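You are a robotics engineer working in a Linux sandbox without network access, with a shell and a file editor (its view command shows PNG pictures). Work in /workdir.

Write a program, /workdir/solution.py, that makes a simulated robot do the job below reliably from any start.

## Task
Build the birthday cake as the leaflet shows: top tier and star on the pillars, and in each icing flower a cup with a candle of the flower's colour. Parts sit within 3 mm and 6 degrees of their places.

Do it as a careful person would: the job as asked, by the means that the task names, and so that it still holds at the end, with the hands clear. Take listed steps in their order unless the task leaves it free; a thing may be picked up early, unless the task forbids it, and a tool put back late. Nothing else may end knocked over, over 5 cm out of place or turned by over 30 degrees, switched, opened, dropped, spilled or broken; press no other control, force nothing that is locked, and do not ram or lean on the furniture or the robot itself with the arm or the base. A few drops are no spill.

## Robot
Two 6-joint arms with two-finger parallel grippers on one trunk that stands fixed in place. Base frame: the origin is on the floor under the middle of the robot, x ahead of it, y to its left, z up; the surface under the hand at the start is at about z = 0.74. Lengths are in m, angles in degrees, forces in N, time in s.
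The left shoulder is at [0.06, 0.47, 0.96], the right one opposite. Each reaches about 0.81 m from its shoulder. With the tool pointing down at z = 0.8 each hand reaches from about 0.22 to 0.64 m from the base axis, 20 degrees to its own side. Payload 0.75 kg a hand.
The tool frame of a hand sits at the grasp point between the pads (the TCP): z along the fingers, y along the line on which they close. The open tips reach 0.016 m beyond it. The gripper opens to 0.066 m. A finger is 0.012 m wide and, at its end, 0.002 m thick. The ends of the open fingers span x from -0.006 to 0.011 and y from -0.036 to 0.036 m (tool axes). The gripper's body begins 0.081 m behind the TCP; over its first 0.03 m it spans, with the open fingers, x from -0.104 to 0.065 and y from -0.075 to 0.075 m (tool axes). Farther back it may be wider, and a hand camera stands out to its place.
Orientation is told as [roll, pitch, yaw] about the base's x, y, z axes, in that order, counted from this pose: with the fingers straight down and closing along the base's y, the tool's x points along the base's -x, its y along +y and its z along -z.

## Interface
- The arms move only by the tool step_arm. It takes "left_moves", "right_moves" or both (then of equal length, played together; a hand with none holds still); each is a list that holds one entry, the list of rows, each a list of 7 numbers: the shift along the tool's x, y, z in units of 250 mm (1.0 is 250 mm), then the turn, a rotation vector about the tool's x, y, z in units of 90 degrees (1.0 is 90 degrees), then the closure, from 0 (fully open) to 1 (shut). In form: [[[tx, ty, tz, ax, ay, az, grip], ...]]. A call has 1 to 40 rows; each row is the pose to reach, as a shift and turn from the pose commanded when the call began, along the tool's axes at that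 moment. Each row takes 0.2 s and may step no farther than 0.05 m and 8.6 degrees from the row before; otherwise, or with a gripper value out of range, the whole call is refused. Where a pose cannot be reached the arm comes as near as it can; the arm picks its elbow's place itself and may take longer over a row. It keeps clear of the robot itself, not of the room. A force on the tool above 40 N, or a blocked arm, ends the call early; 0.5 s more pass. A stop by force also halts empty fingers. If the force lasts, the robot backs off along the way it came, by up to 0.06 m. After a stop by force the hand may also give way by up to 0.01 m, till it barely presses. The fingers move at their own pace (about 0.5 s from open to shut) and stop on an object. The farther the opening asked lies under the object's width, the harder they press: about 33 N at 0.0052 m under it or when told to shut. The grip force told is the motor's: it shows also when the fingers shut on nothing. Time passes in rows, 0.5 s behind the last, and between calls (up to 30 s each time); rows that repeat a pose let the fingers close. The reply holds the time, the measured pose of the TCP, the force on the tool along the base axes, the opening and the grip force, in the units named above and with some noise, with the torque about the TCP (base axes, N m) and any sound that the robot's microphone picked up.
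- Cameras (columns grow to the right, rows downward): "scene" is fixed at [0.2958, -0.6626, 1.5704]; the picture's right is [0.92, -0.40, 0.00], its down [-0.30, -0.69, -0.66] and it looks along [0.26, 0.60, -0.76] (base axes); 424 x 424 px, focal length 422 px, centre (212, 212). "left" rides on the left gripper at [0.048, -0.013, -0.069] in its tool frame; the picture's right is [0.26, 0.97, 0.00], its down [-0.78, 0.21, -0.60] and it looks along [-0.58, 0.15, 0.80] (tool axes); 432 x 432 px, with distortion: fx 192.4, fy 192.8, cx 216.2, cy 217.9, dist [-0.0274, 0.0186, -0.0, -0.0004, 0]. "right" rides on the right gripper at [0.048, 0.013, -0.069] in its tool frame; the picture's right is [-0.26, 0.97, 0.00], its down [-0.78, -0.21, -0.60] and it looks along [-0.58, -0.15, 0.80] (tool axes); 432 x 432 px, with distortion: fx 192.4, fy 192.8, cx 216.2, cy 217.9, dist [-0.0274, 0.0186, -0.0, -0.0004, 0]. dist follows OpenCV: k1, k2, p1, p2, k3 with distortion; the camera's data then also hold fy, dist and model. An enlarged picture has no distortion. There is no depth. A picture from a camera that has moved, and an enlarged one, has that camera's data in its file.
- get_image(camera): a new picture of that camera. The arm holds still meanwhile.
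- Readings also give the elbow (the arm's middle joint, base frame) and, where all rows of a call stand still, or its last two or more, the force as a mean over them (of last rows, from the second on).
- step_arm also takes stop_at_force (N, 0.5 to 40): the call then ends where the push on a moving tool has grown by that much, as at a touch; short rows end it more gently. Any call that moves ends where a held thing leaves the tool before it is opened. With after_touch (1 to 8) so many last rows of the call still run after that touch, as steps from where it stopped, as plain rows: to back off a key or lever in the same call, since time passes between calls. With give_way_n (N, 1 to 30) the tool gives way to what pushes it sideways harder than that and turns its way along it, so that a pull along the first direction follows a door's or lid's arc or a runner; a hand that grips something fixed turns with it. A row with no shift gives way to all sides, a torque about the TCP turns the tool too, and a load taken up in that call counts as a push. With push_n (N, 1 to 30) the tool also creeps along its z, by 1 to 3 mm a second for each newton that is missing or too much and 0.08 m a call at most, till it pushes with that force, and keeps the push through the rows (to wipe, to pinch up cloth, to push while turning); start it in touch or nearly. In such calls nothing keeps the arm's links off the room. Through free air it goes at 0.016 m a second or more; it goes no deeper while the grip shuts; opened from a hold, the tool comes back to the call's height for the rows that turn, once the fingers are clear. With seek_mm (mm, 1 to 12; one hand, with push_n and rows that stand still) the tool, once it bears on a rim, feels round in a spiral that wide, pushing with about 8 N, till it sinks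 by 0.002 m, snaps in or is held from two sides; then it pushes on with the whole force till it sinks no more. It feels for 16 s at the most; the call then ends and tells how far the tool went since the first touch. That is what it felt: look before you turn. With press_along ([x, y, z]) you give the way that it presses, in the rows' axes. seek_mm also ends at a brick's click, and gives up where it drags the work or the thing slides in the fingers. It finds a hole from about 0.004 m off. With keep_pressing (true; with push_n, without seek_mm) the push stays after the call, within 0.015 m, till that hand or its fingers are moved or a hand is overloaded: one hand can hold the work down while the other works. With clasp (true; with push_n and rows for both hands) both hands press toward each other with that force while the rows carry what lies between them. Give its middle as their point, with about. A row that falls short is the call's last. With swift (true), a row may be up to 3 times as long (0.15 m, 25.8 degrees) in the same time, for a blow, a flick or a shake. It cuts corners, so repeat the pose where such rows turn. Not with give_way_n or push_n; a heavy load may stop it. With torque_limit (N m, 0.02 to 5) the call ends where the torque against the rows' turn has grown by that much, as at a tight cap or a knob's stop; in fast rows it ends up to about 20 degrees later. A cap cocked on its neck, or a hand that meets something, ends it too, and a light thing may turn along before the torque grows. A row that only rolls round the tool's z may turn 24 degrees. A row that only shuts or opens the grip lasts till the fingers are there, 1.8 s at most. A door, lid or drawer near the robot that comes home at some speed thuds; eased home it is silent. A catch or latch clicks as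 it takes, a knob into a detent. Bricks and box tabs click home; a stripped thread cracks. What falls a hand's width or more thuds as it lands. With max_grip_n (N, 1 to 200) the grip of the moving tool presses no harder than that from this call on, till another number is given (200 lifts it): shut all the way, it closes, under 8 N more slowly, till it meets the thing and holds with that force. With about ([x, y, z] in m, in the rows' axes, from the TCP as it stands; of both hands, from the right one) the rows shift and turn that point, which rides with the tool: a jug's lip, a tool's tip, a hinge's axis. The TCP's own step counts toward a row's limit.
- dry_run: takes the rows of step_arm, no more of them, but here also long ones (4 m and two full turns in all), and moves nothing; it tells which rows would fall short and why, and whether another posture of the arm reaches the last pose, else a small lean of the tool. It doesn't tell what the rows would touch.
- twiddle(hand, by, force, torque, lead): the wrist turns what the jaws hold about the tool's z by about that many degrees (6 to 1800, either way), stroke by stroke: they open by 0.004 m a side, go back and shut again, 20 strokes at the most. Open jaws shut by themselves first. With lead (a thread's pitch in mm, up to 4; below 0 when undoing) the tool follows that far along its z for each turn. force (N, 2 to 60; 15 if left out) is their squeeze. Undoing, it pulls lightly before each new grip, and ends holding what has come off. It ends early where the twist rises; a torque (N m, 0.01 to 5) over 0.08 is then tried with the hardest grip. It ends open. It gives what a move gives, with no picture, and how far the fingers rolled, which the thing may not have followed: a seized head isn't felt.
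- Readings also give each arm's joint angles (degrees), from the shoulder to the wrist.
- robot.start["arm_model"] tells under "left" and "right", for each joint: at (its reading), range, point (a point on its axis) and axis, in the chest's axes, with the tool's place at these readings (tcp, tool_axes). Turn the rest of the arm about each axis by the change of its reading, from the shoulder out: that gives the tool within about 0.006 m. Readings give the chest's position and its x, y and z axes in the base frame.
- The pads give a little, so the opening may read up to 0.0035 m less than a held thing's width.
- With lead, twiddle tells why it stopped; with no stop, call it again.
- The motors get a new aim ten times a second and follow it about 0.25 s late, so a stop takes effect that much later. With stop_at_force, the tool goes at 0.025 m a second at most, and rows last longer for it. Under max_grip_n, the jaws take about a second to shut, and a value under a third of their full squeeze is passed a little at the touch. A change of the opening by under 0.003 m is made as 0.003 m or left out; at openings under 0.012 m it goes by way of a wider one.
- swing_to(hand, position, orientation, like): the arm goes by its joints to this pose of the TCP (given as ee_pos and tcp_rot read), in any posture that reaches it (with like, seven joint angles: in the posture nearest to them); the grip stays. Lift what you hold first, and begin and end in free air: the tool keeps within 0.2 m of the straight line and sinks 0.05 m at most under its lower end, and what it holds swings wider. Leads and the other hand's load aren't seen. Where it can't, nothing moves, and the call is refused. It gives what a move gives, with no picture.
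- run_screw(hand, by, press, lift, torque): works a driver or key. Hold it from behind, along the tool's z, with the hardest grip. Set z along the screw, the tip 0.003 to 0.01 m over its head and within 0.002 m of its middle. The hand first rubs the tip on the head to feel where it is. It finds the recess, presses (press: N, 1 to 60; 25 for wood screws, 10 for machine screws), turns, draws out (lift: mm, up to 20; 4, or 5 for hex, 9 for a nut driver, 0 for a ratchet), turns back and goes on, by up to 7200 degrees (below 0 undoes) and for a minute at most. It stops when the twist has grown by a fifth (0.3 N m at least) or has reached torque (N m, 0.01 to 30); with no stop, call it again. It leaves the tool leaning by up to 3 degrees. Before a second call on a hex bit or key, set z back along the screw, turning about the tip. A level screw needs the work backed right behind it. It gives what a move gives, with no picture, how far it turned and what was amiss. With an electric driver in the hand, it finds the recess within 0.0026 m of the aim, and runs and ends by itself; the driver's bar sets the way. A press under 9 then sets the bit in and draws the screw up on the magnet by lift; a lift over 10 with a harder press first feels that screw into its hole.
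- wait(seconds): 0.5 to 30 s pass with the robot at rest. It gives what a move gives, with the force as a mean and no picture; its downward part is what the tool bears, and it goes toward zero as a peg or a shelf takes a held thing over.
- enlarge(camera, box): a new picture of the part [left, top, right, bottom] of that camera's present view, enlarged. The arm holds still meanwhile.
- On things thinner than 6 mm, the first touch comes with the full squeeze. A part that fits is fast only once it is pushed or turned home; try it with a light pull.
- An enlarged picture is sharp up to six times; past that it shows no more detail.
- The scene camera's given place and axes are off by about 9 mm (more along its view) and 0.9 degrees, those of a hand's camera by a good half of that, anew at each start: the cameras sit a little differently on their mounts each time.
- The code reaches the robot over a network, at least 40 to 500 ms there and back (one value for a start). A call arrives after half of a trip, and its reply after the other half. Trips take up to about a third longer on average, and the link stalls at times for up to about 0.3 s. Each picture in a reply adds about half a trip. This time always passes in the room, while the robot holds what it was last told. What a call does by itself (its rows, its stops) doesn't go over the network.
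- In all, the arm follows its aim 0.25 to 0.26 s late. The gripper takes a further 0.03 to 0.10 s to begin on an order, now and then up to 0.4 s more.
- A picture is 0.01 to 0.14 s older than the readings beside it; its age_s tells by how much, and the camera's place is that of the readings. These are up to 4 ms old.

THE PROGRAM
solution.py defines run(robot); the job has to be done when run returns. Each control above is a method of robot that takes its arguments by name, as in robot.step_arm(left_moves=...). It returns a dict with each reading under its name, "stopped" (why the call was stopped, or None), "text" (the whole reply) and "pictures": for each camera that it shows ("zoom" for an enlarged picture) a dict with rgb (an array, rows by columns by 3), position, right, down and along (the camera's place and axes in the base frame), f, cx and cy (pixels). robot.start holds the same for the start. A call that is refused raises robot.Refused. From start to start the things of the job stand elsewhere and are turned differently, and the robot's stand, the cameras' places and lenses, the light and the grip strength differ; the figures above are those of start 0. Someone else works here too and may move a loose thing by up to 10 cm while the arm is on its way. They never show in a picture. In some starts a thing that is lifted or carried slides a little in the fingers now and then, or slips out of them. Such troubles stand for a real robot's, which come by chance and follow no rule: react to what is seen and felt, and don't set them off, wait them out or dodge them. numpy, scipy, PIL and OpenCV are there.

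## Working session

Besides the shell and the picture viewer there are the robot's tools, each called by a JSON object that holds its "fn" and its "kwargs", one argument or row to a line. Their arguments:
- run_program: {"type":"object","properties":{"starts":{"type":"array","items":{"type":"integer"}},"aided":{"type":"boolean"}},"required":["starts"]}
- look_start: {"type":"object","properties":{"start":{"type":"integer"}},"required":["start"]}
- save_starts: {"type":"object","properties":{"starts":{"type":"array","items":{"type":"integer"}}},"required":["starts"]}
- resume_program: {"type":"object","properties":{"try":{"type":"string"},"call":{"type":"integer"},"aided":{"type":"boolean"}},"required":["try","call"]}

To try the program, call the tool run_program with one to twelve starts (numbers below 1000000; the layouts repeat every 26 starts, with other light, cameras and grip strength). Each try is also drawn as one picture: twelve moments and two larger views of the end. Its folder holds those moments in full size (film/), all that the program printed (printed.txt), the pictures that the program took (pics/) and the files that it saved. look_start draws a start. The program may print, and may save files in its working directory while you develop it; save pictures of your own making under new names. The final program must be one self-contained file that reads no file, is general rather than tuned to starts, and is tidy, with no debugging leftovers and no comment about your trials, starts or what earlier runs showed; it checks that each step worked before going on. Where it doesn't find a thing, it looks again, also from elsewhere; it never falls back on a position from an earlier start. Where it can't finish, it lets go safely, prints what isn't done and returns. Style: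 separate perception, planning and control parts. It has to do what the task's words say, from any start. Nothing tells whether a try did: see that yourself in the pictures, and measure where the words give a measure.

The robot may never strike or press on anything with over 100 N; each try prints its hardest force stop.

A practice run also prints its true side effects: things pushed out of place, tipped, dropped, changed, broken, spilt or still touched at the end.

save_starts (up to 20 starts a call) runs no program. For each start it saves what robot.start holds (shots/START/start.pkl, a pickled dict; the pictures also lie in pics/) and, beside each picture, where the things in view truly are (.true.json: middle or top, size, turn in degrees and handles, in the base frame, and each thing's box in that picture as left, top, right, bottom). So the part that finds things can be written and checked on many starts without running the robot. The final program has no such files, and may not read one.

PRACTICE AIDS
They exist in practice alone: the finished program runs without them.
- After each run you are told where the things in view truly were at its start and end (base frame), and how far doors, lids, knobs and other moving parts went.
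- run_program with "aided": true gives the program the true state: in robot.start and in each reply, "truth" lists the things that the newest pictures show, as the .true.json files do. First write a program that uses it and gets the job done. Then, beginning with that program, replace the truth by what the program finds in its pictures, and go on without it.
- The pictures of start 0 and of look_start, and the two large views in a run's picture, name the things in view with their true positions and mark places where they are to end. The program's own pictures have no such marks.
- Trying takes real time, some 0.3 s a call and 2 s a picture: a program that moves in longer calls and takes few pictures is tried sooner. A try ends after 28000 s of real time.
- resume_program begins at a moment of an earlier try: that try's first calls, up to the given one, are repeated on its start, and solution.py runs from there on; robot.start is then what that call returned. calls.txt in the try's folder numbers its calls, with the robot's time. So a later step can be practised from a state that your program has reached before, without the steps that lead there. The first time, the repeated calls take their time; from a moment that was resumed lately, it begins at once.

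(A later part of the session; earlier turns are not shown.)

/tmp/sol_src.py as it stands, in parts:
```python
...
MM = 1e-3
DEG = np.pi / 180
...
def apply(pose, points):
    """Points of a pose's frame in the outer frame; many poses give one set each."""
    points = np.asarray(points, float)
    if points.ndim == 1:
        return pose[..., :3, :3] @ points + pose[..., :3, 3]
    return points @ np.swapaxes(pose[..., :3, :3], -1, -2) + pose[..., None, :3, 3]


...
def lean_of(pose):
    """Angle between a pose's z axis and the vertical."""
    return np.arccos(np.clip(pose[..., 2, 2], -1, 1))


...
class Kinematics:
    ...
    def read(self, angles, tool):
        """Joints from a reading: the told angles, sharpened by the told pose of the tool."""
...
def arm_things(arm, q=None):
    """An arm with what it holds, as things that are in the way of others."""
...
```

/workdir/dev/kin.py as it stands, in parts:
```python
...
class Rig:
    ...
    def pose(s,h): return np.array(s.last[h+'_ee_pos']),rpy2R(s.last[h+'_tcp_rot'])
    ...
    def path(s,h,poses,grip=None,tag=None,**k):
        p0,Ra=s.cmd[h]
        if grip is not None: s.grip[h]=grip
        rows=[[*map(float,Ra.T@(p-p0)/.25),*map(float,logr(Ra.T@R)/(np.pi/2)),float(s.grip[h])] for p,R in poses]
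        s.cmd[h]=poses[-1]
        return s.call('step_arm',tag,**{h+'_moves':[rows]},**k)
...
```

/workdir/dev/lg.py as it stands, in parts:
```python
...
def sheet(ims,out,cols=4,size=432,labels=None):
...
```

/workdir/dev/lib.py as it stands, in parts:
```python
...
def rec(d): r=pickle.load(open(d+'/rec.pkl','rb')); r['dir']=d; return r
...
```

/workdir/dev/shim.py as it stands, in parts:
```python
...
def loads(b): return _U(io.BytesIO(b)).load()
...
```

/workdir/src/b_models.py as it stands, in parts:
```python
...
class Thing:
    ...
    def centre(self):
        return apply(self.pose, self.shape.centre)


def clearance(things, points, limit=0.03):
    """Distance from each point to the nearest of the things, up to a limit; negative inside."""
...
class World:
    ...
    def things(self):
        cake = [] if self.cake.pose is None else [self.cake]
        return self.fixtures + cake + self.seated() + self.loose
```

{"fn": "run_program", "kwargs": {
  "starts": [27,29,32,33,34,35,36,37,38,39,40]
}}

```text
start 27: the program ran to its end; ended at 334 s after 172 calls; force stops 0; side effects: none; picture: runs/018_start27/film.png
truly, at the start (base frame, m): iced birthday cake middle [0.509, 0.029, 0.781], turned 60.0 degrees; spiked pillar middle [0.381, -0.223, 0.789], turned -83.0 degrees; spiked pillar middle [0.441, -0.216, 0.789], turned -83.0 degrees; spiked pillar middle [0.388, -0.278, 0.789], turned -83.0 degrees; spiked pillar middle [0.447, -0.27, 0.789], turned -83.0 degrees; separator plate middle [0.558, -0.232, 0.774], turned -83.0 degrees; small top tier middle [0.451, -0.347, 0.784], turned -83.0 degrees; gold star topper middle [0.6, -0.328, 0.774], turned -83.0 degrees; candle cup middle [0.361, 0.169, 0.747], turned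 -20.0 degrees; pink striped candle middle [0.53, 0.415, 0.773], turned -90.0 degrees; candle cup middle [0.419, 0.209, 0.747], turned 177.0 degrees; blue striped candle middle [0.595, 0.35, 0.773], turned -90.0 degrees; candle cup middle [0.54, 0.159, 0.747], turned 178.0 degrees; yellow striped candle middle [0.53, 0.285, 0.773], turned -90.0 degrees; candle cup middle [0.338, 0.345, 0.747], turned 1.0 degrees; pink striped candle middle [0.595, 0.285, 0.773], turned -90.0 degrees
truly, at the end (base frame, m): iced birthday cake middle [0.509, 0.029, 0.781], turned 60.0 degrees; spiked pillar middle [0.381, -0.223, 0.789], turned -83.0 degrees; spiked pillar middle [0.441, -0.216, 0.789], turned -83.0 degrees; spiked pillar middle [0.388, -0.278, 0.789], turned -83.0 degrees; spiked pillar middle [0.447, -0.27, 0.789], turned -83.0 degrees; separator plate middle [0.558, -0.232, 0.774], turned -83.0 degrees; small top tier middle [0.451, -0.347, 0.784], turned -83.0 degrees; gold star topper middle [0.6, -0.328, 0.774], turned -83.0 degrees; candle cup middle [0.361, 0.169, 0.747], turned -20.0 degrees; pink striped candle middle [0.53, 0.415, 0.773], turned -90.0 degrees; candle cup middle [0.419, 0.209, 0.747], turned 177.0 degrees; blue striped candle middle [0.595, 0.35, 0.773], turned -90.0 degrees; candle cup middle [0.54, 0.159, 0.747], turned 178.0 degrees; yellow striped candle middle [0.53, 0.285, 0.773], turned -90.0 degrees; candle cup middle [0.338, 0.345, 0.747], turned 1.0 degrees; pink striped candle middle [0.595, 0.285, 0.773], turned -90.0 degrees
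# missing {} ['board', 'board', 'leaflet']

calls 172 pics 71 sim 334 real 304 in calls 169

start 29: the program ran to its end; ended at 290 s after 168 calls; force stops 0; side effects: none; picture: runs/018_start29/film.png
truly, at the start (base frame, m): iced birthday cake middle [0.432, -0.003, 0.781], turned 112.0 degrees; spiked pillar middle [0.324, -0.275, 0.789], turned -79.0 degrees; spiked pillar middle [0.383, -0.264, 0.789], turned -79.0 degrees; spiked pillar middle [0.334, -0.329, 0.789], turned -79.0 degrees; spiked pillar middle [0.393, -0.318, 0.789], turned -79.0 degrees; separator plate middle [0.502, -0.272, 0.774], turned -79.0 degrees; small top tier middle [0.403, -0.395, 0.784], turned -79.0 degrees; candle cup middle [0.285, 0.337, 0.747], turned -138.0 degrees; pink striped candle middle [0.48, 0.365, 0.773], turned -90.0 degrees; candle cup middle [0.345, 0.3, 0.759], turned -90.0 degrees; blue striped candle middle [0.545, 0.3, 0.773], turned -90.0 degrees; candle cup middle [0.655, 0.241, 0.747], turned 118.0 degrees; yellow striped candle middle [0.48, 0.235, 0.773], turned -90.0 degrees; candle cup middle [0.49, 0.165, 0.747], turned 116.0 degrees; pink striped candle middle [0.545, 0.235, 0.773], turned -90.0 degrees; candle cup middle [0.381, 0.469, 0.755], turned 31.0 degrees
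truly, at the end (base frame, m): iced birthday cake middle [0.432, -0.003, 0.781], turned 112.0 degrees; spiked pillar middle [0.324, -0.275, 0.789], turned -79.0 degrees; spiked pillar middle [0.383, -0.264, 0.789], turned -79.0 degrees; spiked pillar middle [0.334, -0.329, 0.789], turned -79.0 degrees; spiked pillar middle [0.393, -0.318, 0.789], turned -79.0 degrees; separator plate middle [0.502, -0.272, 0.774], turned -79.0 degrees; small top tier middle [0.403, -0.395, 0.784], turned -79.0 degrees; gold star topper middle [0.55, -0.365, 0.774], turned -79.0 degrees; candle cup middle [0.285, 0.337, 0.747], turned -138.0 degrees; pink striped candle middle [0.48, 0.365, 0.773], turned -90.0 degrees; candle cup middle [0.345, 0.3, 0.759], turned -90.0 degrees; blue striped candle middle [0.545, 0.3, 0.773], turned -90.0 degrees; candle cup middle [0.655, 0.241, 0.747], turned 118.0 degrees; yellow striped candle middle [0.48, 0.235, 0.773], turned -90.0 degrees; candle cup middle [0.49, 0.165, 0.747], turned 116.0 degrees; candle cup middle [0.381, 0.469, 0.755], turned 31.0 degrees
# missing {} ['board', 'board', 'leaflet']

calls 168 pics 71 sim 290 real 294 in calls 152

start 32: the program ran to its end; ended at 289 s after 169 calls; force stops 0; side effects: none; picture: runs/018_start32/film.png
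truly, at the start (base frame, m): iced birthday cake middle [0.41, -0.115, 0.781], turned -147.0 degrees; spiked pillar middle [0.382, -0.332, 0.789], turned -92.0 degrees; spiked pillar middle [0.442, -0.334, 0.789], turned -92.0 degrees; spiked pillar middle [0.381, -0.387, 0.789], turned -92.0 degrees; spiked pillar middle [0.441, -0.389, 0.789], turned -92.0 degrees; separator plate middle [0.556, -0.367, 0.774], turned -92.0 degrees; small top tier middle [0.433, -0.466, 0.784], turned -92.0 degrees; gold star topper middle [0.583, -0.468, 0.774], turned -92.0 degrees; pink striped candle middle [0.48, 0.265, 0.773], turned -90.0 degrees; candle cup middle [0.279, 0.135, 0.747], turned 25.0 degrees; blue striped candle middle [0.545, 0.2, 0.773], turned -90.0 degrees; candle cup middle [0.278, 0.188, 0.747], turned 107.0 degrees; yellow striped candle middle [0.48, 0.135, 0.773], turned -90.0 degrees; candle cup middle [0.441, 0.027, 0.755], turned -65.0 degrees; pink striped candle middle [0.545, 0.135, 0.773], turned -90.0 degrees; candle cup middle [0.651, 0.155, 0.747], turned 93.0 degrees
truly, at the end (base frame, m): iced birthday cake middle [0.41, -0.115, 0.781], turned -147.0 degrees; spiked pillar middle [0.382, -0.332, 0.789], turned -92.0 degrees; spiked pillar middle [0.442, -0.334, 0.789], turned -92.0 degrees; spiked pillar middle [0.381, -0.387, 0.789], turned -92.0 degrees; spiked pillar middle [0.441, -0.389, 0.789], turned -92.0 degrees; separator plate middle [0.556, -0.367, 0.774], turned -92.0 degrees; small top tier middle [0.433, -0.466, 0.784], turned -92.0 degrees; gold star topper middle [0.583, -0.468, 0.774], turned -92.0 degrees; candle cup middle [0.592, 0.126, 0.747], turned 162.0 degrees; pink striped candle middle [0.48, 0.265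, 0.773], turned -90.0 degrees; candle cup middle [0.279, 0.135, 0.747], turned 25.0 degrees; blue striped candle middle [0.545, 0.2, 0.773], turned -90.0 degrees; candle cup middle [0.278, 0.188, 0.747], turned 107.0 degrees; yellow striped candle middle [0.48, 0.135, 0.773], turned -90.0 degrees; candle cup middle [0.441, 0.027, 0.755], turned -65.0 degrees; pink striped candle middle [0.545, 0.135, 0.773], turned -90.0 degrees
# missing {} ['board', 'board', 'leaflet']

calls 169 pics 69 sim 289 real 298 in calls 157

start 33: the program ran to its end; ended at 304 s after 173 calls; force stops 0; side effects: none; picture: runs/018_start33/film.png
truly, at the start (base frame, m): iced birthday cake middle [0.566, -0.051, 0.781], turned 36.0 degrees; spiked pillar middle [0.414, -0.263, 0.789], turned -91.0 degrees; spiked pillar middle [0.474, -0.264, 0.789], turned -91.0 degrees; spiked pillar middle [0.413, -0.318, 0.789], turned -91.0 degrees; spiked pillar middle [0.473, -0.319, 0.789], turned -91.0 degrees; separator plate middle [0.588, -0.296, 0.774], turned -91.0 degrees; small top tier middle [0.466, -0.396, 0.784], turned -91.0 degrees; gold star topper middle [0.616, -0.397, 0.774], turned -91.0 degrees; candle cup middle [0.456, 0.37, 0.747], turned 100.0 degrees; pink striped candle middle [0.58, 0.315, 0.773], turned -90.0 degrees; candle cup middle [0.39, 0.128, 0.747], turned 173.0 degrees; blue striped candle middle [0.645, 0.25, 0.773], turned -90.0 degrees; candle cup middle [0.386, 0.338, 0.747], turned -175.0 degrees; yellow striped candle middle [0.58, 0.185, 0.773], turned -90.0 degrees; candle cup middle [0.705, 0.183, 0.747], turned 165.0 degrees; pink striped candle middle [0.645, 0.185, 0.773], turned -90.0 degrees
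truly, at the end (base frame, m): iced birthday cake middle [0.566, -0.051, 0.781], turned 36.0 degrees; spiked pillar middle [0.414, -0.263, 0.789], turned -91.0 degrees; spiked pillar middle [0.474, -0.264, 0.789], turned -91.0 degrees; spiked pillar middle [0.413, -0.318, 0.789], turned -91.0 degrees; spiked pillar middle [0.473, -0.319, 0.789], turned -91.0 degrees; separator plate middle [0.588, -0.296, 0.774], turned -91.0 degrees; small top tier middle [0.466, -0.396, 0.784], turned -91.0 degrees; gold star topper middle [0.616, -0.397, 0.774], turned -91.0 degrees; candle cup middle [0.456, 0.37, 0.747], turned 100.0 degrees; pink striped candle middle [0.58, 0.315, 0.773], turned -90.0 degrees; candle cup middle [0.39, 0.128, 0.747], turned 173.0 degrees; blue striped candle middle [0.645, 0.25, 0.773], turned -90.0 degrees; candle cup middle [0.386, 0.338, 0.747], turned -175.0 degrees; yellow striped candle middle [0.58, 0.185, 0.773], turned -90.0 degrees; candle cup middle [0.705, 0.183, 0.747], turned 165.0 degrees; pink striped candle middle [0.645, 0.185, 0.773], turned -90.0 degrees
# missing {} ['board', 'board', 'leaflet']

calls 173 pics 69 sim 304 real 291 in calls 158

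start 34: the program ran to its end; ended at 298 s after 172 calls; force stops 0; side effects: none; picture: runs/018_start34/film.png
truly, at the start (base frame, m): iced birthday cake middle [0.519, -0.079, 0.781], turned 180.0 degrees; spiked pillar middle [0.41, -0.274, 0.789], turned -84.0 degrees; spiked pillar middle [0.47, -0.268, 0.789], turned -84.0 degrees; spiked pillar middle [0.416, -0.329, 0.789], turned -84.0 degrees; spiked pillar middle [0.476, -0.322, 0.789], turned -84.0 degrees; separator plate middle [0.588, -0.285, 0.774], turned -84.0 degrees; small top tier middle [0.48, -0.4, 0.784], turned -84.0 degrees; gold star topper middle [0.628, -0.381, 0.774], turned -84.0 degrees; candle cup middle [0.395, 0.25, 0.759], turned -102.0 degrees; pink striped candle middle [0.53, 0.315, 0.773], turned -90.0 degrees; candle cup middle [0.664, 0.276, 0.747], turned -143.0 degrees; blue striped candle middle [0.595, 0.25, 0.773], turned -90.0 degrees; candle cup middle [0.438, 0.383, 0.747], turned 146.0 degrees; yellow striped candle middle [0.53, 0.185, 0.773], turned -90.0 degrees; candle cup middle [0.324, 0.157, 0.747], turned 109.0 degrees; pink striped candle middle [0.595, 0.185, 0.773], turned -90.0 degrees
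truly, at the end (base frame, m): iced birthday cake middle [0.519, -0.079, 0.781], turned 180.0 degrees; spiked pillar middle [0.41, -0.274, 0.789], turned -84.0 degrees; spiked pillar middle [0.47, -0.268, 0.789], turned -84.0 degrees; spiked pillar middle [0.416, -0.329, 0.789], turned -84.0 degrees; spiked pillar middle [0.476, -0.322, 0.789], turned -84.0 degrees; separator plate middle [0.588, -0.285, 0.774], turned -84.0 degrees; small top tier middle [0.48, -0.4, 0.784], turned -84.0 degrees; gold star topper middle [0.628, -0.381, 0.774], turned -84.0 degrees; candle cup middle [0.395, 0.25, 0.759], turned -102.0 degrees; pink striped candle middle [0.53, 0.315, 0.773], turned -90.0 degrees; candle cup middle [0.664, 0.276, 0.747], turned -143.0 degrees; blue striped candle middle [0.595, 0.25, 0.773], turned -90.0 degrees; candle cup middle [0.438, 0.383, 0.747], turned 146.0 degrees; yellow striped candle middle [0.53, 0.185, 0.773], turned -90.0 degrees; candle cup middle [0.324, 0.157, 0.747], turned 109.0 degrees; pink striped candle middle [0.595, 0.185, 0.773], turned -90.0 degrees
# missing {} ['board', 'board', 'leaflet']

calls 172 pics 69 sim 298 real 290 in calls 146

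start 35: the program ran to its end; ended at 316 s after 174 calls; force stops 0; side effects: none; picture: runs/018_start35/film.png
truly, at the start (base frame, m): iced birthday cake middle [0.588, -0.034, 0.781], turned 179.0 degrees; spiked pillar middle [0.525, -0.284, 0.789], turned -94.0 degrees; spiked pillar middle [0.585, -0.288, 0.789], turned -94.0 degrees; spiked pillar middle [0.521, -0.339, 0.789], turned -94.0 degrees; spiked pillar middle [0.581, -0.343, 0.789], turned -94.0 degrees; separator plate middle [0.698, -0.326, 0.774], turned -94.0 degrees; small top tier middle [0.571, -0.42, 0.784], turned -94.0 degrees; gold star topper middle [0.721, -0.428, 0.774], turned -94.0 degrees; candle cup middle [0.436, 0.124, 0.747], turned -161.0 degrees; pink striped candle middle [0.63, 0.315, 0.773], turned -90.0 degrees; candle cup middle [0.413, 0.139, 0.755], turned 73.0 degrees; blue striped candle middle [0.695, 0.25, 0.773], turned -90.0 degrees; candle cup middle [0.407, 0.289, 0.755], turned 71.0 degrees; yellow striped candle middle [0.63, 0.185, 0.773], turned -90.0 degrees; candle cup middle [0.504, 0.381, 0.747], turned 71.0 degrees; pink striped candle middle [0.695, 0.185, 0.773], turned -90.0 degrees
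truly, at the end (base frame, m): iced birthday cake middle [0.588, -0.034, 0.781], turned 179.0 degrees; spiked pillar middle [0.525, -0.284, 0.789], turned -94.0 degrees; spiked pillar middle [0.585, -0.288, 0.789], turned -94.0 degrees; spiked pillar middle [0.521, -0.339, 0.789], turned -94.0 degrees; spiked pillar middle [0.581, -0.343, 0.789], turned -94.0 degrees; separator plate middle [0.698, -0.326, 0.774], turned -94.0 degrees; small top tier middle [0.571, -0.42, 0.784], turned -94.0 degrees; gold star topper middle [0.721, -0.428, 0.774], turned -94.0 degrees; candle cup middle [0.436, 0.124, 0.747], turned -161.0 degrees; pink striped candle middle [0.63, 0.315, 0.773], turned -90.0 degrees; candle cup middle [0.413, 0.139, 0.755], turned 73.0 degrees; blue striped candle middle [0.695, 0.25, 0.773], turned -90.0 degrees; candle cup middle [0.407, 0.289, 0.755], turned 71.0 degrees; yellow striped candle middle [0.63, 0.185, 0.773], turned -90.0 degrees; candle cup middle [0.504, 0.381, 0.747], turned 71.0 degrees; pink striped candle middle [0.695, 0.185, 0.773], turned -90.0 degrees
# missing {} ['board', 'board', 'leaflet']

calls 174 pics 70 sim 316 real 303 in calls 159

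start 36: the program ran to its end; ended at 327 s after 168 calls; force stops 0; side effects: none; picture: runs/018_start36/film.png
truly, at the start (base frame, m): iced birthday cake middle [0.385, -0.064, 0.781], turned -3.0 degrees; spiked pillar middle [0.331, -0.302, 0.789], turned -102.0 degrees; spiked pillar middle [0.39, -0.314, 0.789], turned -102.0 degrees; spiked pillar middle [0.32, -0.355, 0.789], turned -102.0 degrees; spiked pillar middle [0.379, -0.367, 0.789], turned -102.0 degrees; separator plate middle [0.497, -0.366, 0.774], turned -102.0 degrees; small top tier middle [0.359, -0.442, 0.784], turned -102.0 degrees; candle cup middle [0.257, 0.233, 0.747], turned -84.0 degrees; pink striped candle middle [0.48, 0.265, 0.773], turned -90.0 degrees; candle cup middle [0.602, 0.176, 0.747], turned 151.0 degrees; blue striped candle middle [0.545, 0.2, 0.773], turned -90.0 degrees; candle cup middle [0.291, 0.135, 0.747], turned -14.0 degrees; candle cup middle [0.625, 0.148, 0.747], turned -85.0 degrees; pink striped candle middle [0.545, 0.135, 0.773], turned -90.0 degrees; candle cup middle [0.282, 0.304, 0.747], turned -16.0 degrees; blue striped candle middle [0.48, 0.2, 0.773], turned -90.0 degrees
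truly, at the end (base frame, m): iced birthday cake middle [0.385, -0.064, 0.781], turned -3.0 degrees; spiked pillar middle [0.331, -0.302, 0.789], turned -102.0 degrees; spiked pillar middle [0.39, -0.314, 0.789], turned -102.0 degrees; spiked pillar middle [0.32, -0.355, 0.789], turned -102.0 degrees; spiked pillar middle [0.379, -0.367, 0.789], turned -102.0 degrees; separator plate middle [0.497, -0.366, 0.774], turned -102.0 degrees; small top tier middle [0.359, -0.442, 0.784], turned -102.0 degrees; gold star topper middle [0.506, -0.47, 0.774], turned -102.0 degrees; candle cup middle [0.257, 0.233, 0.747], turned -84.0 degrees; pink striped candle middle [0.48, 0.265, 0.773], turned -90.0 degrees; candle cup middle [0.602, 0.176, 0.747], turned 151.0 degrees; candle cup middle [0.291, 0.135, 0.747], turned -14.0 degrees; yellow striped candle middle [0.48, 0.135, 0.773], turned -90.0 degrees; candle cup middle [0.625, 0.148, 0.747], turned -85.0 degrees; pink striped candle middle [0.545, 0.135, 0.773], turned -90.0 degrees; candle cup middle [0.282, 0.304, 0.747], turned -16.0 degrees
# missing {} ['board', 'board', 'leaflet']

calls 168 pics 69 sim 327 real 292 in calls 159

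start 37: the program ran to its end; ended at 276 s after 167 calls; force stops 0; side effects: none; picture: runs/018_start37/film.png
truly, at the start (base frame, m): iced birthday cake middle [0.433, -0.115, 0.781], turned -7.0 degrees; spiked pillar middle [0.299, -0.302, 0.789], turned -88.0 degrees; spiked pillar middle [0.359, -0.3, 0.789], turned -88.0 degrees; spiked pillar middle [0.301, -0.357, 0.789], turned -88.0 degrees; spiked pillar middle [0.361, -0.355, 0.789], turned -88.0 degrees; separator plate middle [0.475, -0.327, 0.774], turned -88.0 degrees; small top tier middle [0.358, -0.432, 0.784], turned -88.0 degrees; candle cup middle [0.274, 0.17, 0.747], turned 94.0 degrees; candle cup middle [0.283, 0.269, 0.747], turned -144.0 degrees; blue striped candle middle [0.545, 0.25, 0.773], turned -90.0 degrees; candle cup middle [0.286, 0.207, 0.747], turned -165.0 degrees; yellow striped candle middle [0.48, 0.185, 0.773], turned -90.0 degrees; candle cup middle [0.483, 0.369, 0.747], turned 94.0 degrees; pink striped candle middle [0.545, 0.185, 0.773], turned -90.0 degrees; candle cup middle [0.348, 0.389, 0.747], turned 47.0 degrees; blue striped candle middle [0.48, 0.25, 0.773], turned -90.0 degrees
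truly, at the end (base frame, m): iced birthday cake middle [0.433, -0.115, 0.781], turned -7.0 degrees; spiked pillar middle [0.299, -0.302, 0.789], turned -88.0 degrees; spiked pillar middle [0.359, -0.3, 0.789], turned -88.0 degrees; spiked pillar middle [0.301, -0.357, 0.789], turned -88.0 degrees; spiked pillar middle [0.361, -0.355, 0.789], turned -88.0 degrees; separator plate middle [0.475, -0.327, 0.774], turned -88.0 degrees; small top tier middle [0.358, -0.432, 0.784], turned -88.0 degrees; gold star topper middle [0.508, -0.426, 0.774], turned -88.0 degrees; candle cup middle [0.274, 0.17, 0.747], turned 94.0 degrees; pink striped candle middle [0.48, 0.315, 0.773], turned -90.0 degrees; candle cup middle [0.283, 0.269, 0.747], turned -144.0 degrees; blue striped candle middle [0.545, 0.25, 0.773], turned -90.0 degrees; candle cup middle [0.286, 0.207, 0.747], turned -165.0 degrees; yellow striped candle middle [0.48, 0.185, 0.773], turned -90.0 degrees; candle cup middle [0.483, 0.369, 0.747], turned 94.0 degrees; pink striped candle middle [0.545, 0.185, 0.773], turned -90.0 degrees
# missing {} ['board', 'board', 'leaflet']

calls 167 pics 69 sim 276 real 291 in calls 141

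start 38: the program ran to its end; ended at 322 s after 172 calls; force stops 0; side effects: none; picture: runs/018_start38/film.png
truly, at the start (base frame, m): iced birthday cake middle [0.558, -0.002, 0.781], turned 111.0 degrees; spiked pillar middle [0.396, -0.319, 0.789], turned -71.0 degrees; spiked pillar middle [0.453, -0.3, 0.789], turned -71.0 degrees; spiked pillar middle [0.413, -0.371, 0.789], turned -71.0 degrees; spiked pillar middle [0.47, -0.352, 0.789], turned -71.0 degrees; separator plate middle [0.571, -0.292, 0.774], turned -71.0 degrees; small top tier middle [0.49, -0.427, 0.784], turned -71.0 degrees; gold star topper middle [0.632, -0.377, 0.774], turned -71.0 degrees; candle cup middle [0.721, 0.393, 0.747], turned -161.0 degrees; pink striped candle middle [0.58, 0.365, 0.773], turned -90.0 degrees; candle cup middle [0.613, 0.156, 0.747], turned 169.0 degrees; blue striped candle middle [0.645, 0.3, 0.773], turned -90.0 degrees; candle cup middle [0.537, 0.416, 0.747], turned 108.0 degrees; yellow striped candle middle [0.58, 0.235, 0.773], turned -90.0 degrees; candle cup middle [0.341, 0.397, 0.755], turned -105.0 degrees; pink striped candle middle [0.645, 0.235, 0.773], turned -90.0 degrees
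truly, at the end (base frame, m): iced birthday cake middle [0.558, -0.002, 0.781], turned 111.0 degrees; spiked pillar middle [0.396, -0.319, 0.789], turned -71.0 degrees; spiked pillar middle [0.453, -0.3, 0.789], turned -71.0 degrees; spiked pillar middle [0.413, -0.371, 0.789], turned -71.0 degrees; spiked pillar middle [0.47, -0.352, 0.789], turned -71.0 degrees; separator plate middle [0.571, -0.292, 0.774], turned -71.0 degrees; small top tier middle [0.49, -0.427, 0.784], turned -71.0 degrees; gold star topper middle [0.632, -0.377, 0.774], turned -71.0 degrees; candle cup middle [0.721, 0.393, 0.747], turned -161.0 degrees; pink striped candle middle [0.58, 0.365, 0.773], turned -90.0 degrees; candle cup middle [0.613, 0.156, 0.747], turned 169.0 degrees; blue striped candle middle [0.645, 0.3, 0.773], turned -90.0 degrees; candle cup middle [0.537, 0.416, 0.747], turned 108.0 degrees; yellow striped candle middle [0.58, 0.235, 0.773], turned -90.0 degrees; candle cup middle [0.341, 0.397, 0.755], turned -105.0 degrees; pink striped candle middle [0.645, 0.235, 0.773], turned -90.0 degrees
# missing {} ['board', 'board', 'leaflet']

calls 172 pics 70 sim 322 real 302 in calls 156

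start 39: the program ran to its end; ended at 288 s after 172 calls; force stops 0; side effects: none; picture: runs/018_start39/film.png
truly, at the start (base frame, m): iced birthday cake middle [0.478, -0.045, 0.781], turned 127.0 degrees; spiked pillar middle [0.393, -0.288, 0.789], turned -86.0 degrees; spiked pillar middle [0.453, -0.284, 0.789], turned -86.0 degrees; spiked pillar middle [0.396, -0.343, 0.789], turned -86.0 degrees; spiked pillar middle [0.456, -0.339, 0.789], turned -86.0 degrees; separator plate middle [0.569, -0.307, 0.774], turned -86.0 degrees; small top tier middle [0.456, -0.416, 0.784], turned -86.0 degrees; gold star topper middle [0.606, -0.405, 0.774], turned -86.0 degrees; candle cup middle [0.514, 0.083, 0.755], turned 155.0 degrees; pink striped candle middle [0.53, 0.315, 0.773], turned -90.0 degrees; candle cup middle [0.401, 0.37, 0.747], turned -110.0 degrees; blue striped candle middle [0.595, 0.25, 0.773], turned -90.0 degrees; candle cup middle [0.395, 0.098, 0.747], turned 20.0 degrees; yellow striped candle middle [0.53, 0.185, 0.773], turned -90.0 degrees; candle cup middle [0.46, 0.315, 0.759], turned -90.0 degrees; pink striped candle middle [0.595, 0.185, 0.773], turned -90.0 degrees
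truly, at the end (base frame, m): iced birthday cake middle [0.478, -0.045, 0.781], turned 127.0 degrees; spiked pillar middle [0.393, -0.288, 0.789], turned -86.0 degrees; spiked pillar middle [0.453, -0.284, 0.789], turned -86.0 degrees; spiked pillar middle [0.396, -0.343, 0.789], turned -86.0 degrees; spiked pillar middle [0.456, -0.339, 0.789], turned -86.0 degrees; separator plate middle [0.569, -0.307, 0.774], turned -86.0 degrees; small top tier middle [0.456, -0.416, 0.784], turned -86.0 degrees; gold star topper middle [0.606, -0.405, 0.774], turned -86.0 degrees; candle cup middle [0.514, 0.083, 0.755], turned 155.0 degrees; pink striped candle middle [0.53, 0.315, 0.773], turned -90.0 degrees; candle cup middle [0.401, 0.37, 0.747], turned -110.0 degrees; blue striped candle middle [0.595, 0.25, 0.773], turned -90.0 degrees; candle cup middle [0.395, 0.098, 0.747], turned 20.0 degrees; yellow striped candle middle [0.53, 0.185, 0.773], turned -90.0 degrees; candle cup middle [0.46, 0.315, 0.759], turned -90.0 degrees; pink striped candle middle [0.595, 0.185, 0.773], turned -90.0 degrees
# missing {} ['board', 'board', 'leaflet']

calls 172 pics 69 sim 288 real 287 in calls 148

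start 40: the program ran to its end; ended at 303 s after 168 calls; force stops 0; side effects: none; picture: runs/018_start40/film.png
truly, at the start (base frame, m): iced birthday cake middle [0.414, -0.137, 0.781], turned -153.0 degrees; spiked pillar middle [0.349, -0.38, 0.789], turned -84.0 degrees; spiked pillar middle [0.409, -0.374, 0.789], turned -84.0 degrees; spiked pillar middle [0.354, -0.435, 0.789], turned -84.0 degrees; spiked pillar middle [0.414, -0.429, 0.789], turned -84.0 degrees; separator plate middle [0.526, -0.393, 0.774], turned -84.0 degrees; small top tier middle [0.417, -0.506, 0.784], turned -84.0 degrees; gold star topper middle [0.566, -0.49, 0.774], turned -84.0 degrees; candle cup middle [0.607, 0.246, 0.747], turned -24.0 degrees; pink striped candle middle [0.48, 0.265, 0.773], turned -90.0 degrees; candle cup middle [0.271, 0.128, 0.747], turned 98.0 degrees; blue striped candle middle [0.545, 0.2, 0.773], turned -90.0 degrees; candle cup middle [0.251, 0.192, 0.755], turned 45.0 degrees; yellow striped candle middle [0.48, 0.135, 0.773], turned -90.0 degrees; candle cup middle [0.357, 0.029, 0.755], turned 57.0 degrees; pink striped candle middle [0.545, 0.135, 0.773], turned -90.0 degrees
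truly, at the end (base frame, m): iced birthday cake middle [0.414, -0.137, 0.781], turned -153.0 degrees; spiked pillar middle [0.349, -0.38, 0.789], turned -84.0 degrees; spiked pillar middle [0.409, -0.374, 0.789], turned -84.0 degrees; spiked pillar middle [0.354, -0.435, 0.789], turned -84.0 degrees; spiked pillar middle [0.414, -0.429, 0.789], turned -84.0 degrees; separator plate middle [0.526, -0.393, 0.774], turned -84.0 degrees; small top tier middle [0.417, -0.506, 0.784], turned -84.0 degrees; gold star topper middle [0.566, -0.49, 0.774], turned -84.0 degrees; candle cup middle [0.607, 0.246, 0.747], turned -24.0 degrees; pink striped candle middle [0.48, 0.265, 0.773], turned -90.0 degrees; candle cup middle [0.271, 0.128, 0.747], turned 98.0 degrees; blue striped candle middle [0.545, 0.2, 0.773], turned -90.0 degrees; candle cup middle [0.251, 0.192, 0.755], turned 45.0 degrees; yellow striped candle middle [0.48, 0.135, 0.773], turned -90.0 degrees; candle cup middle [0.357, 0.029, 0.755], turned 57.0 degrees; pink striped candle middle [0.545, 0.135, 0.773], turned -90.0 degrees
# missing {} ['board', 'board', 'leaflet']

calls 168 pics 69 sim 303 real 302 in calls 158
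```

```bash
cd /workdir/dev; grep -c False ../runs/018*/full.txt | tr '\n' ' '; grep -h False ../runs/018*/full.txt | cut -c1-120; grep -h "calibrated" ../runs/018*/full.txt | awk '{printf "%s/%s ",$4,$5}'; cat >> lib.py <<'EOF'
def worlds():
    out={}
    for d in sorted(glob.glob('/workdir/runs/0*')):
        if int(os.path.basename(d)[:3])>=17 and os.path.exists(d+'/rec.pkl'):
            f=f'/workdir/dev/worlds/{int(d.split("start")[1])%26}.pkl'
            if not os.path.exists(f):
                M=[b for n,t,b in rec(d)['marks'] if t=='surveyed']
                if M and len(loads(M[0]).world.loose)==19: open(f,'wb').write(M[0])
    return sorted(int(os.path.basename(f)[:-4]) for f in glob.glob('/workdir/dev/worlds/*.pkl'))
def world(k): return loads(open(f'/workdir/dev/worlds/{k}.pkl','rb').read())
def topview(W,arms=(),size=520,lo=(.12,-.2),span=.8):
    im=np.full((size,size,3),235,np.uint8); k=size/span
    for t in sorted(W.things()+[t for a in arms for t in arm_things(a)[:3]],key=lambda t:t.centre[2]-(t.name in('board',))):
        if t.name=='shoulders': continue
        col=dict(board=(240,190,200),cake=(170,220,200),leaflet=(200,200,200),stand=(90,90,90),cup=(0,0,0) if t.pose[2,2]<.5 and t.pose[2,2]>-.5 else (200,0,0) if t.pose[2,2]<0 else (0,150,0),palm=(120,120,160)).get(t.name,(60,60,200))
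        P=apply(t.pose,t.shape.corners)[:,:2]; px=np.c_[size-(P[:,1]-lo[1])*k,size-(P[:,0]-lo[0])*k]
        cv2.fillConvexPoly(im,cv2.convexHull((px*16).astype(np.int32)),col,cv2.LINE_AA,4)
    return im
EOF
mkdir -p worlds; cat > t18.py <<'EOF'
from lib import *
K=worlds(); sheet([topview(world(k).world,size=400,span=.75,lo=(.12,-.2)) for k in K],'../pics/o.png',4,400,K)
for k in K:
    W=world(k).world; print(k,[(round(lean_of(p.pose)/DEG),round(clearance([t for t in W.things() if t is not p],apply(p.pose,p.shape.corners)).min()/MM)) for p in W.loose if p.name=='cup'])
EOF
python3 t18.py
```

```text
../runs/018_start27/full.txt:1 ../runs/018_start29/full.txt:1 ../runs/018_start32/full.txt:0 ../runs/018_start33/full.txt:0 ../runs/018_start34/full.txt:0 ../runs/018_start35/full.txt:0 ../runs/018_start36/full.txt:0 ../runs/018_start37/full.txt:0 ../runs/018_start38/full.txt:0 ../runs/018_start39/full.txt:0 ../runs/018_start40/full.txt:0 f: [0.26/390] 94 examined pillar 0.48 430.0 -364.0 807.5; None False
f: [0.39/341] 123 examined yellow candle 0.55 552.0 -360.0 775.5; None False
9/1 10/1 1/1 9/1 10/1 1/1 9/1 9/1 1/1 9/1 10/1 1/1 9/1 10/1 1/1 9/1 10/1 1/1 9/1 10/1 1/1 9/1 10/1 1/1 9/1 10/1 1/1 9/1 10/1 1/1 9/1 10/1 1/1 0 [(86, 23), (88, 17), (6, 0), (180, 30), (86, 3), (86, 2)]
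1 [(88, 14), (86, 16), (86, 11), (85, 9), (86, 30), (86, 14)]
2 [(86, 12), (86, 18), (86, 3), (86, 4), (87, 1), (86, 11)]
3 [(86, 20), (180, 30), (0, -9), (88, 9), (180, 30), (86, 30)]
4 [(180, 30), (86, 14), (86, 30), (86, 8), (2, -5), (0, -7)]
5 [(88, 4), (180, 30), (86, 4), (87, 30), (86, 30), (88, 29)]
6 [(180, 30), (86, 12), (86, 9), (86, 14), (86, 30), (86, 1)]
7 [(86, 3), (86, 5), (86, 12), (88, 12), (0, -7), (86, 15)]
8 [(86, 17), (86, 14), (85, 9), (88, 30), (88, 14), (0, -7)]
9 [(1, -7), (86, 12), (85, 4), (86, 4), (180, 5), (179, 4)]
10 [(86, 16), (84, 30), (86, 8), (89, 10), (88, 22), (87, 3)]
11 [(89, 4), (86, 13), (86, 19), (180, 30), (88, 12), (88, 12)]
12 [(86, 20), (86, 26), (86, 10), (180, 30), (180, 30), (86, -1)]
13 [(86, 27), (0, -8), (86, 1), (180, 19), (180, 30), (88, 5)]
14 [(86, 11), (180, 30), (86, 16), (180, 30), (86, 1), (85, 17)]
```

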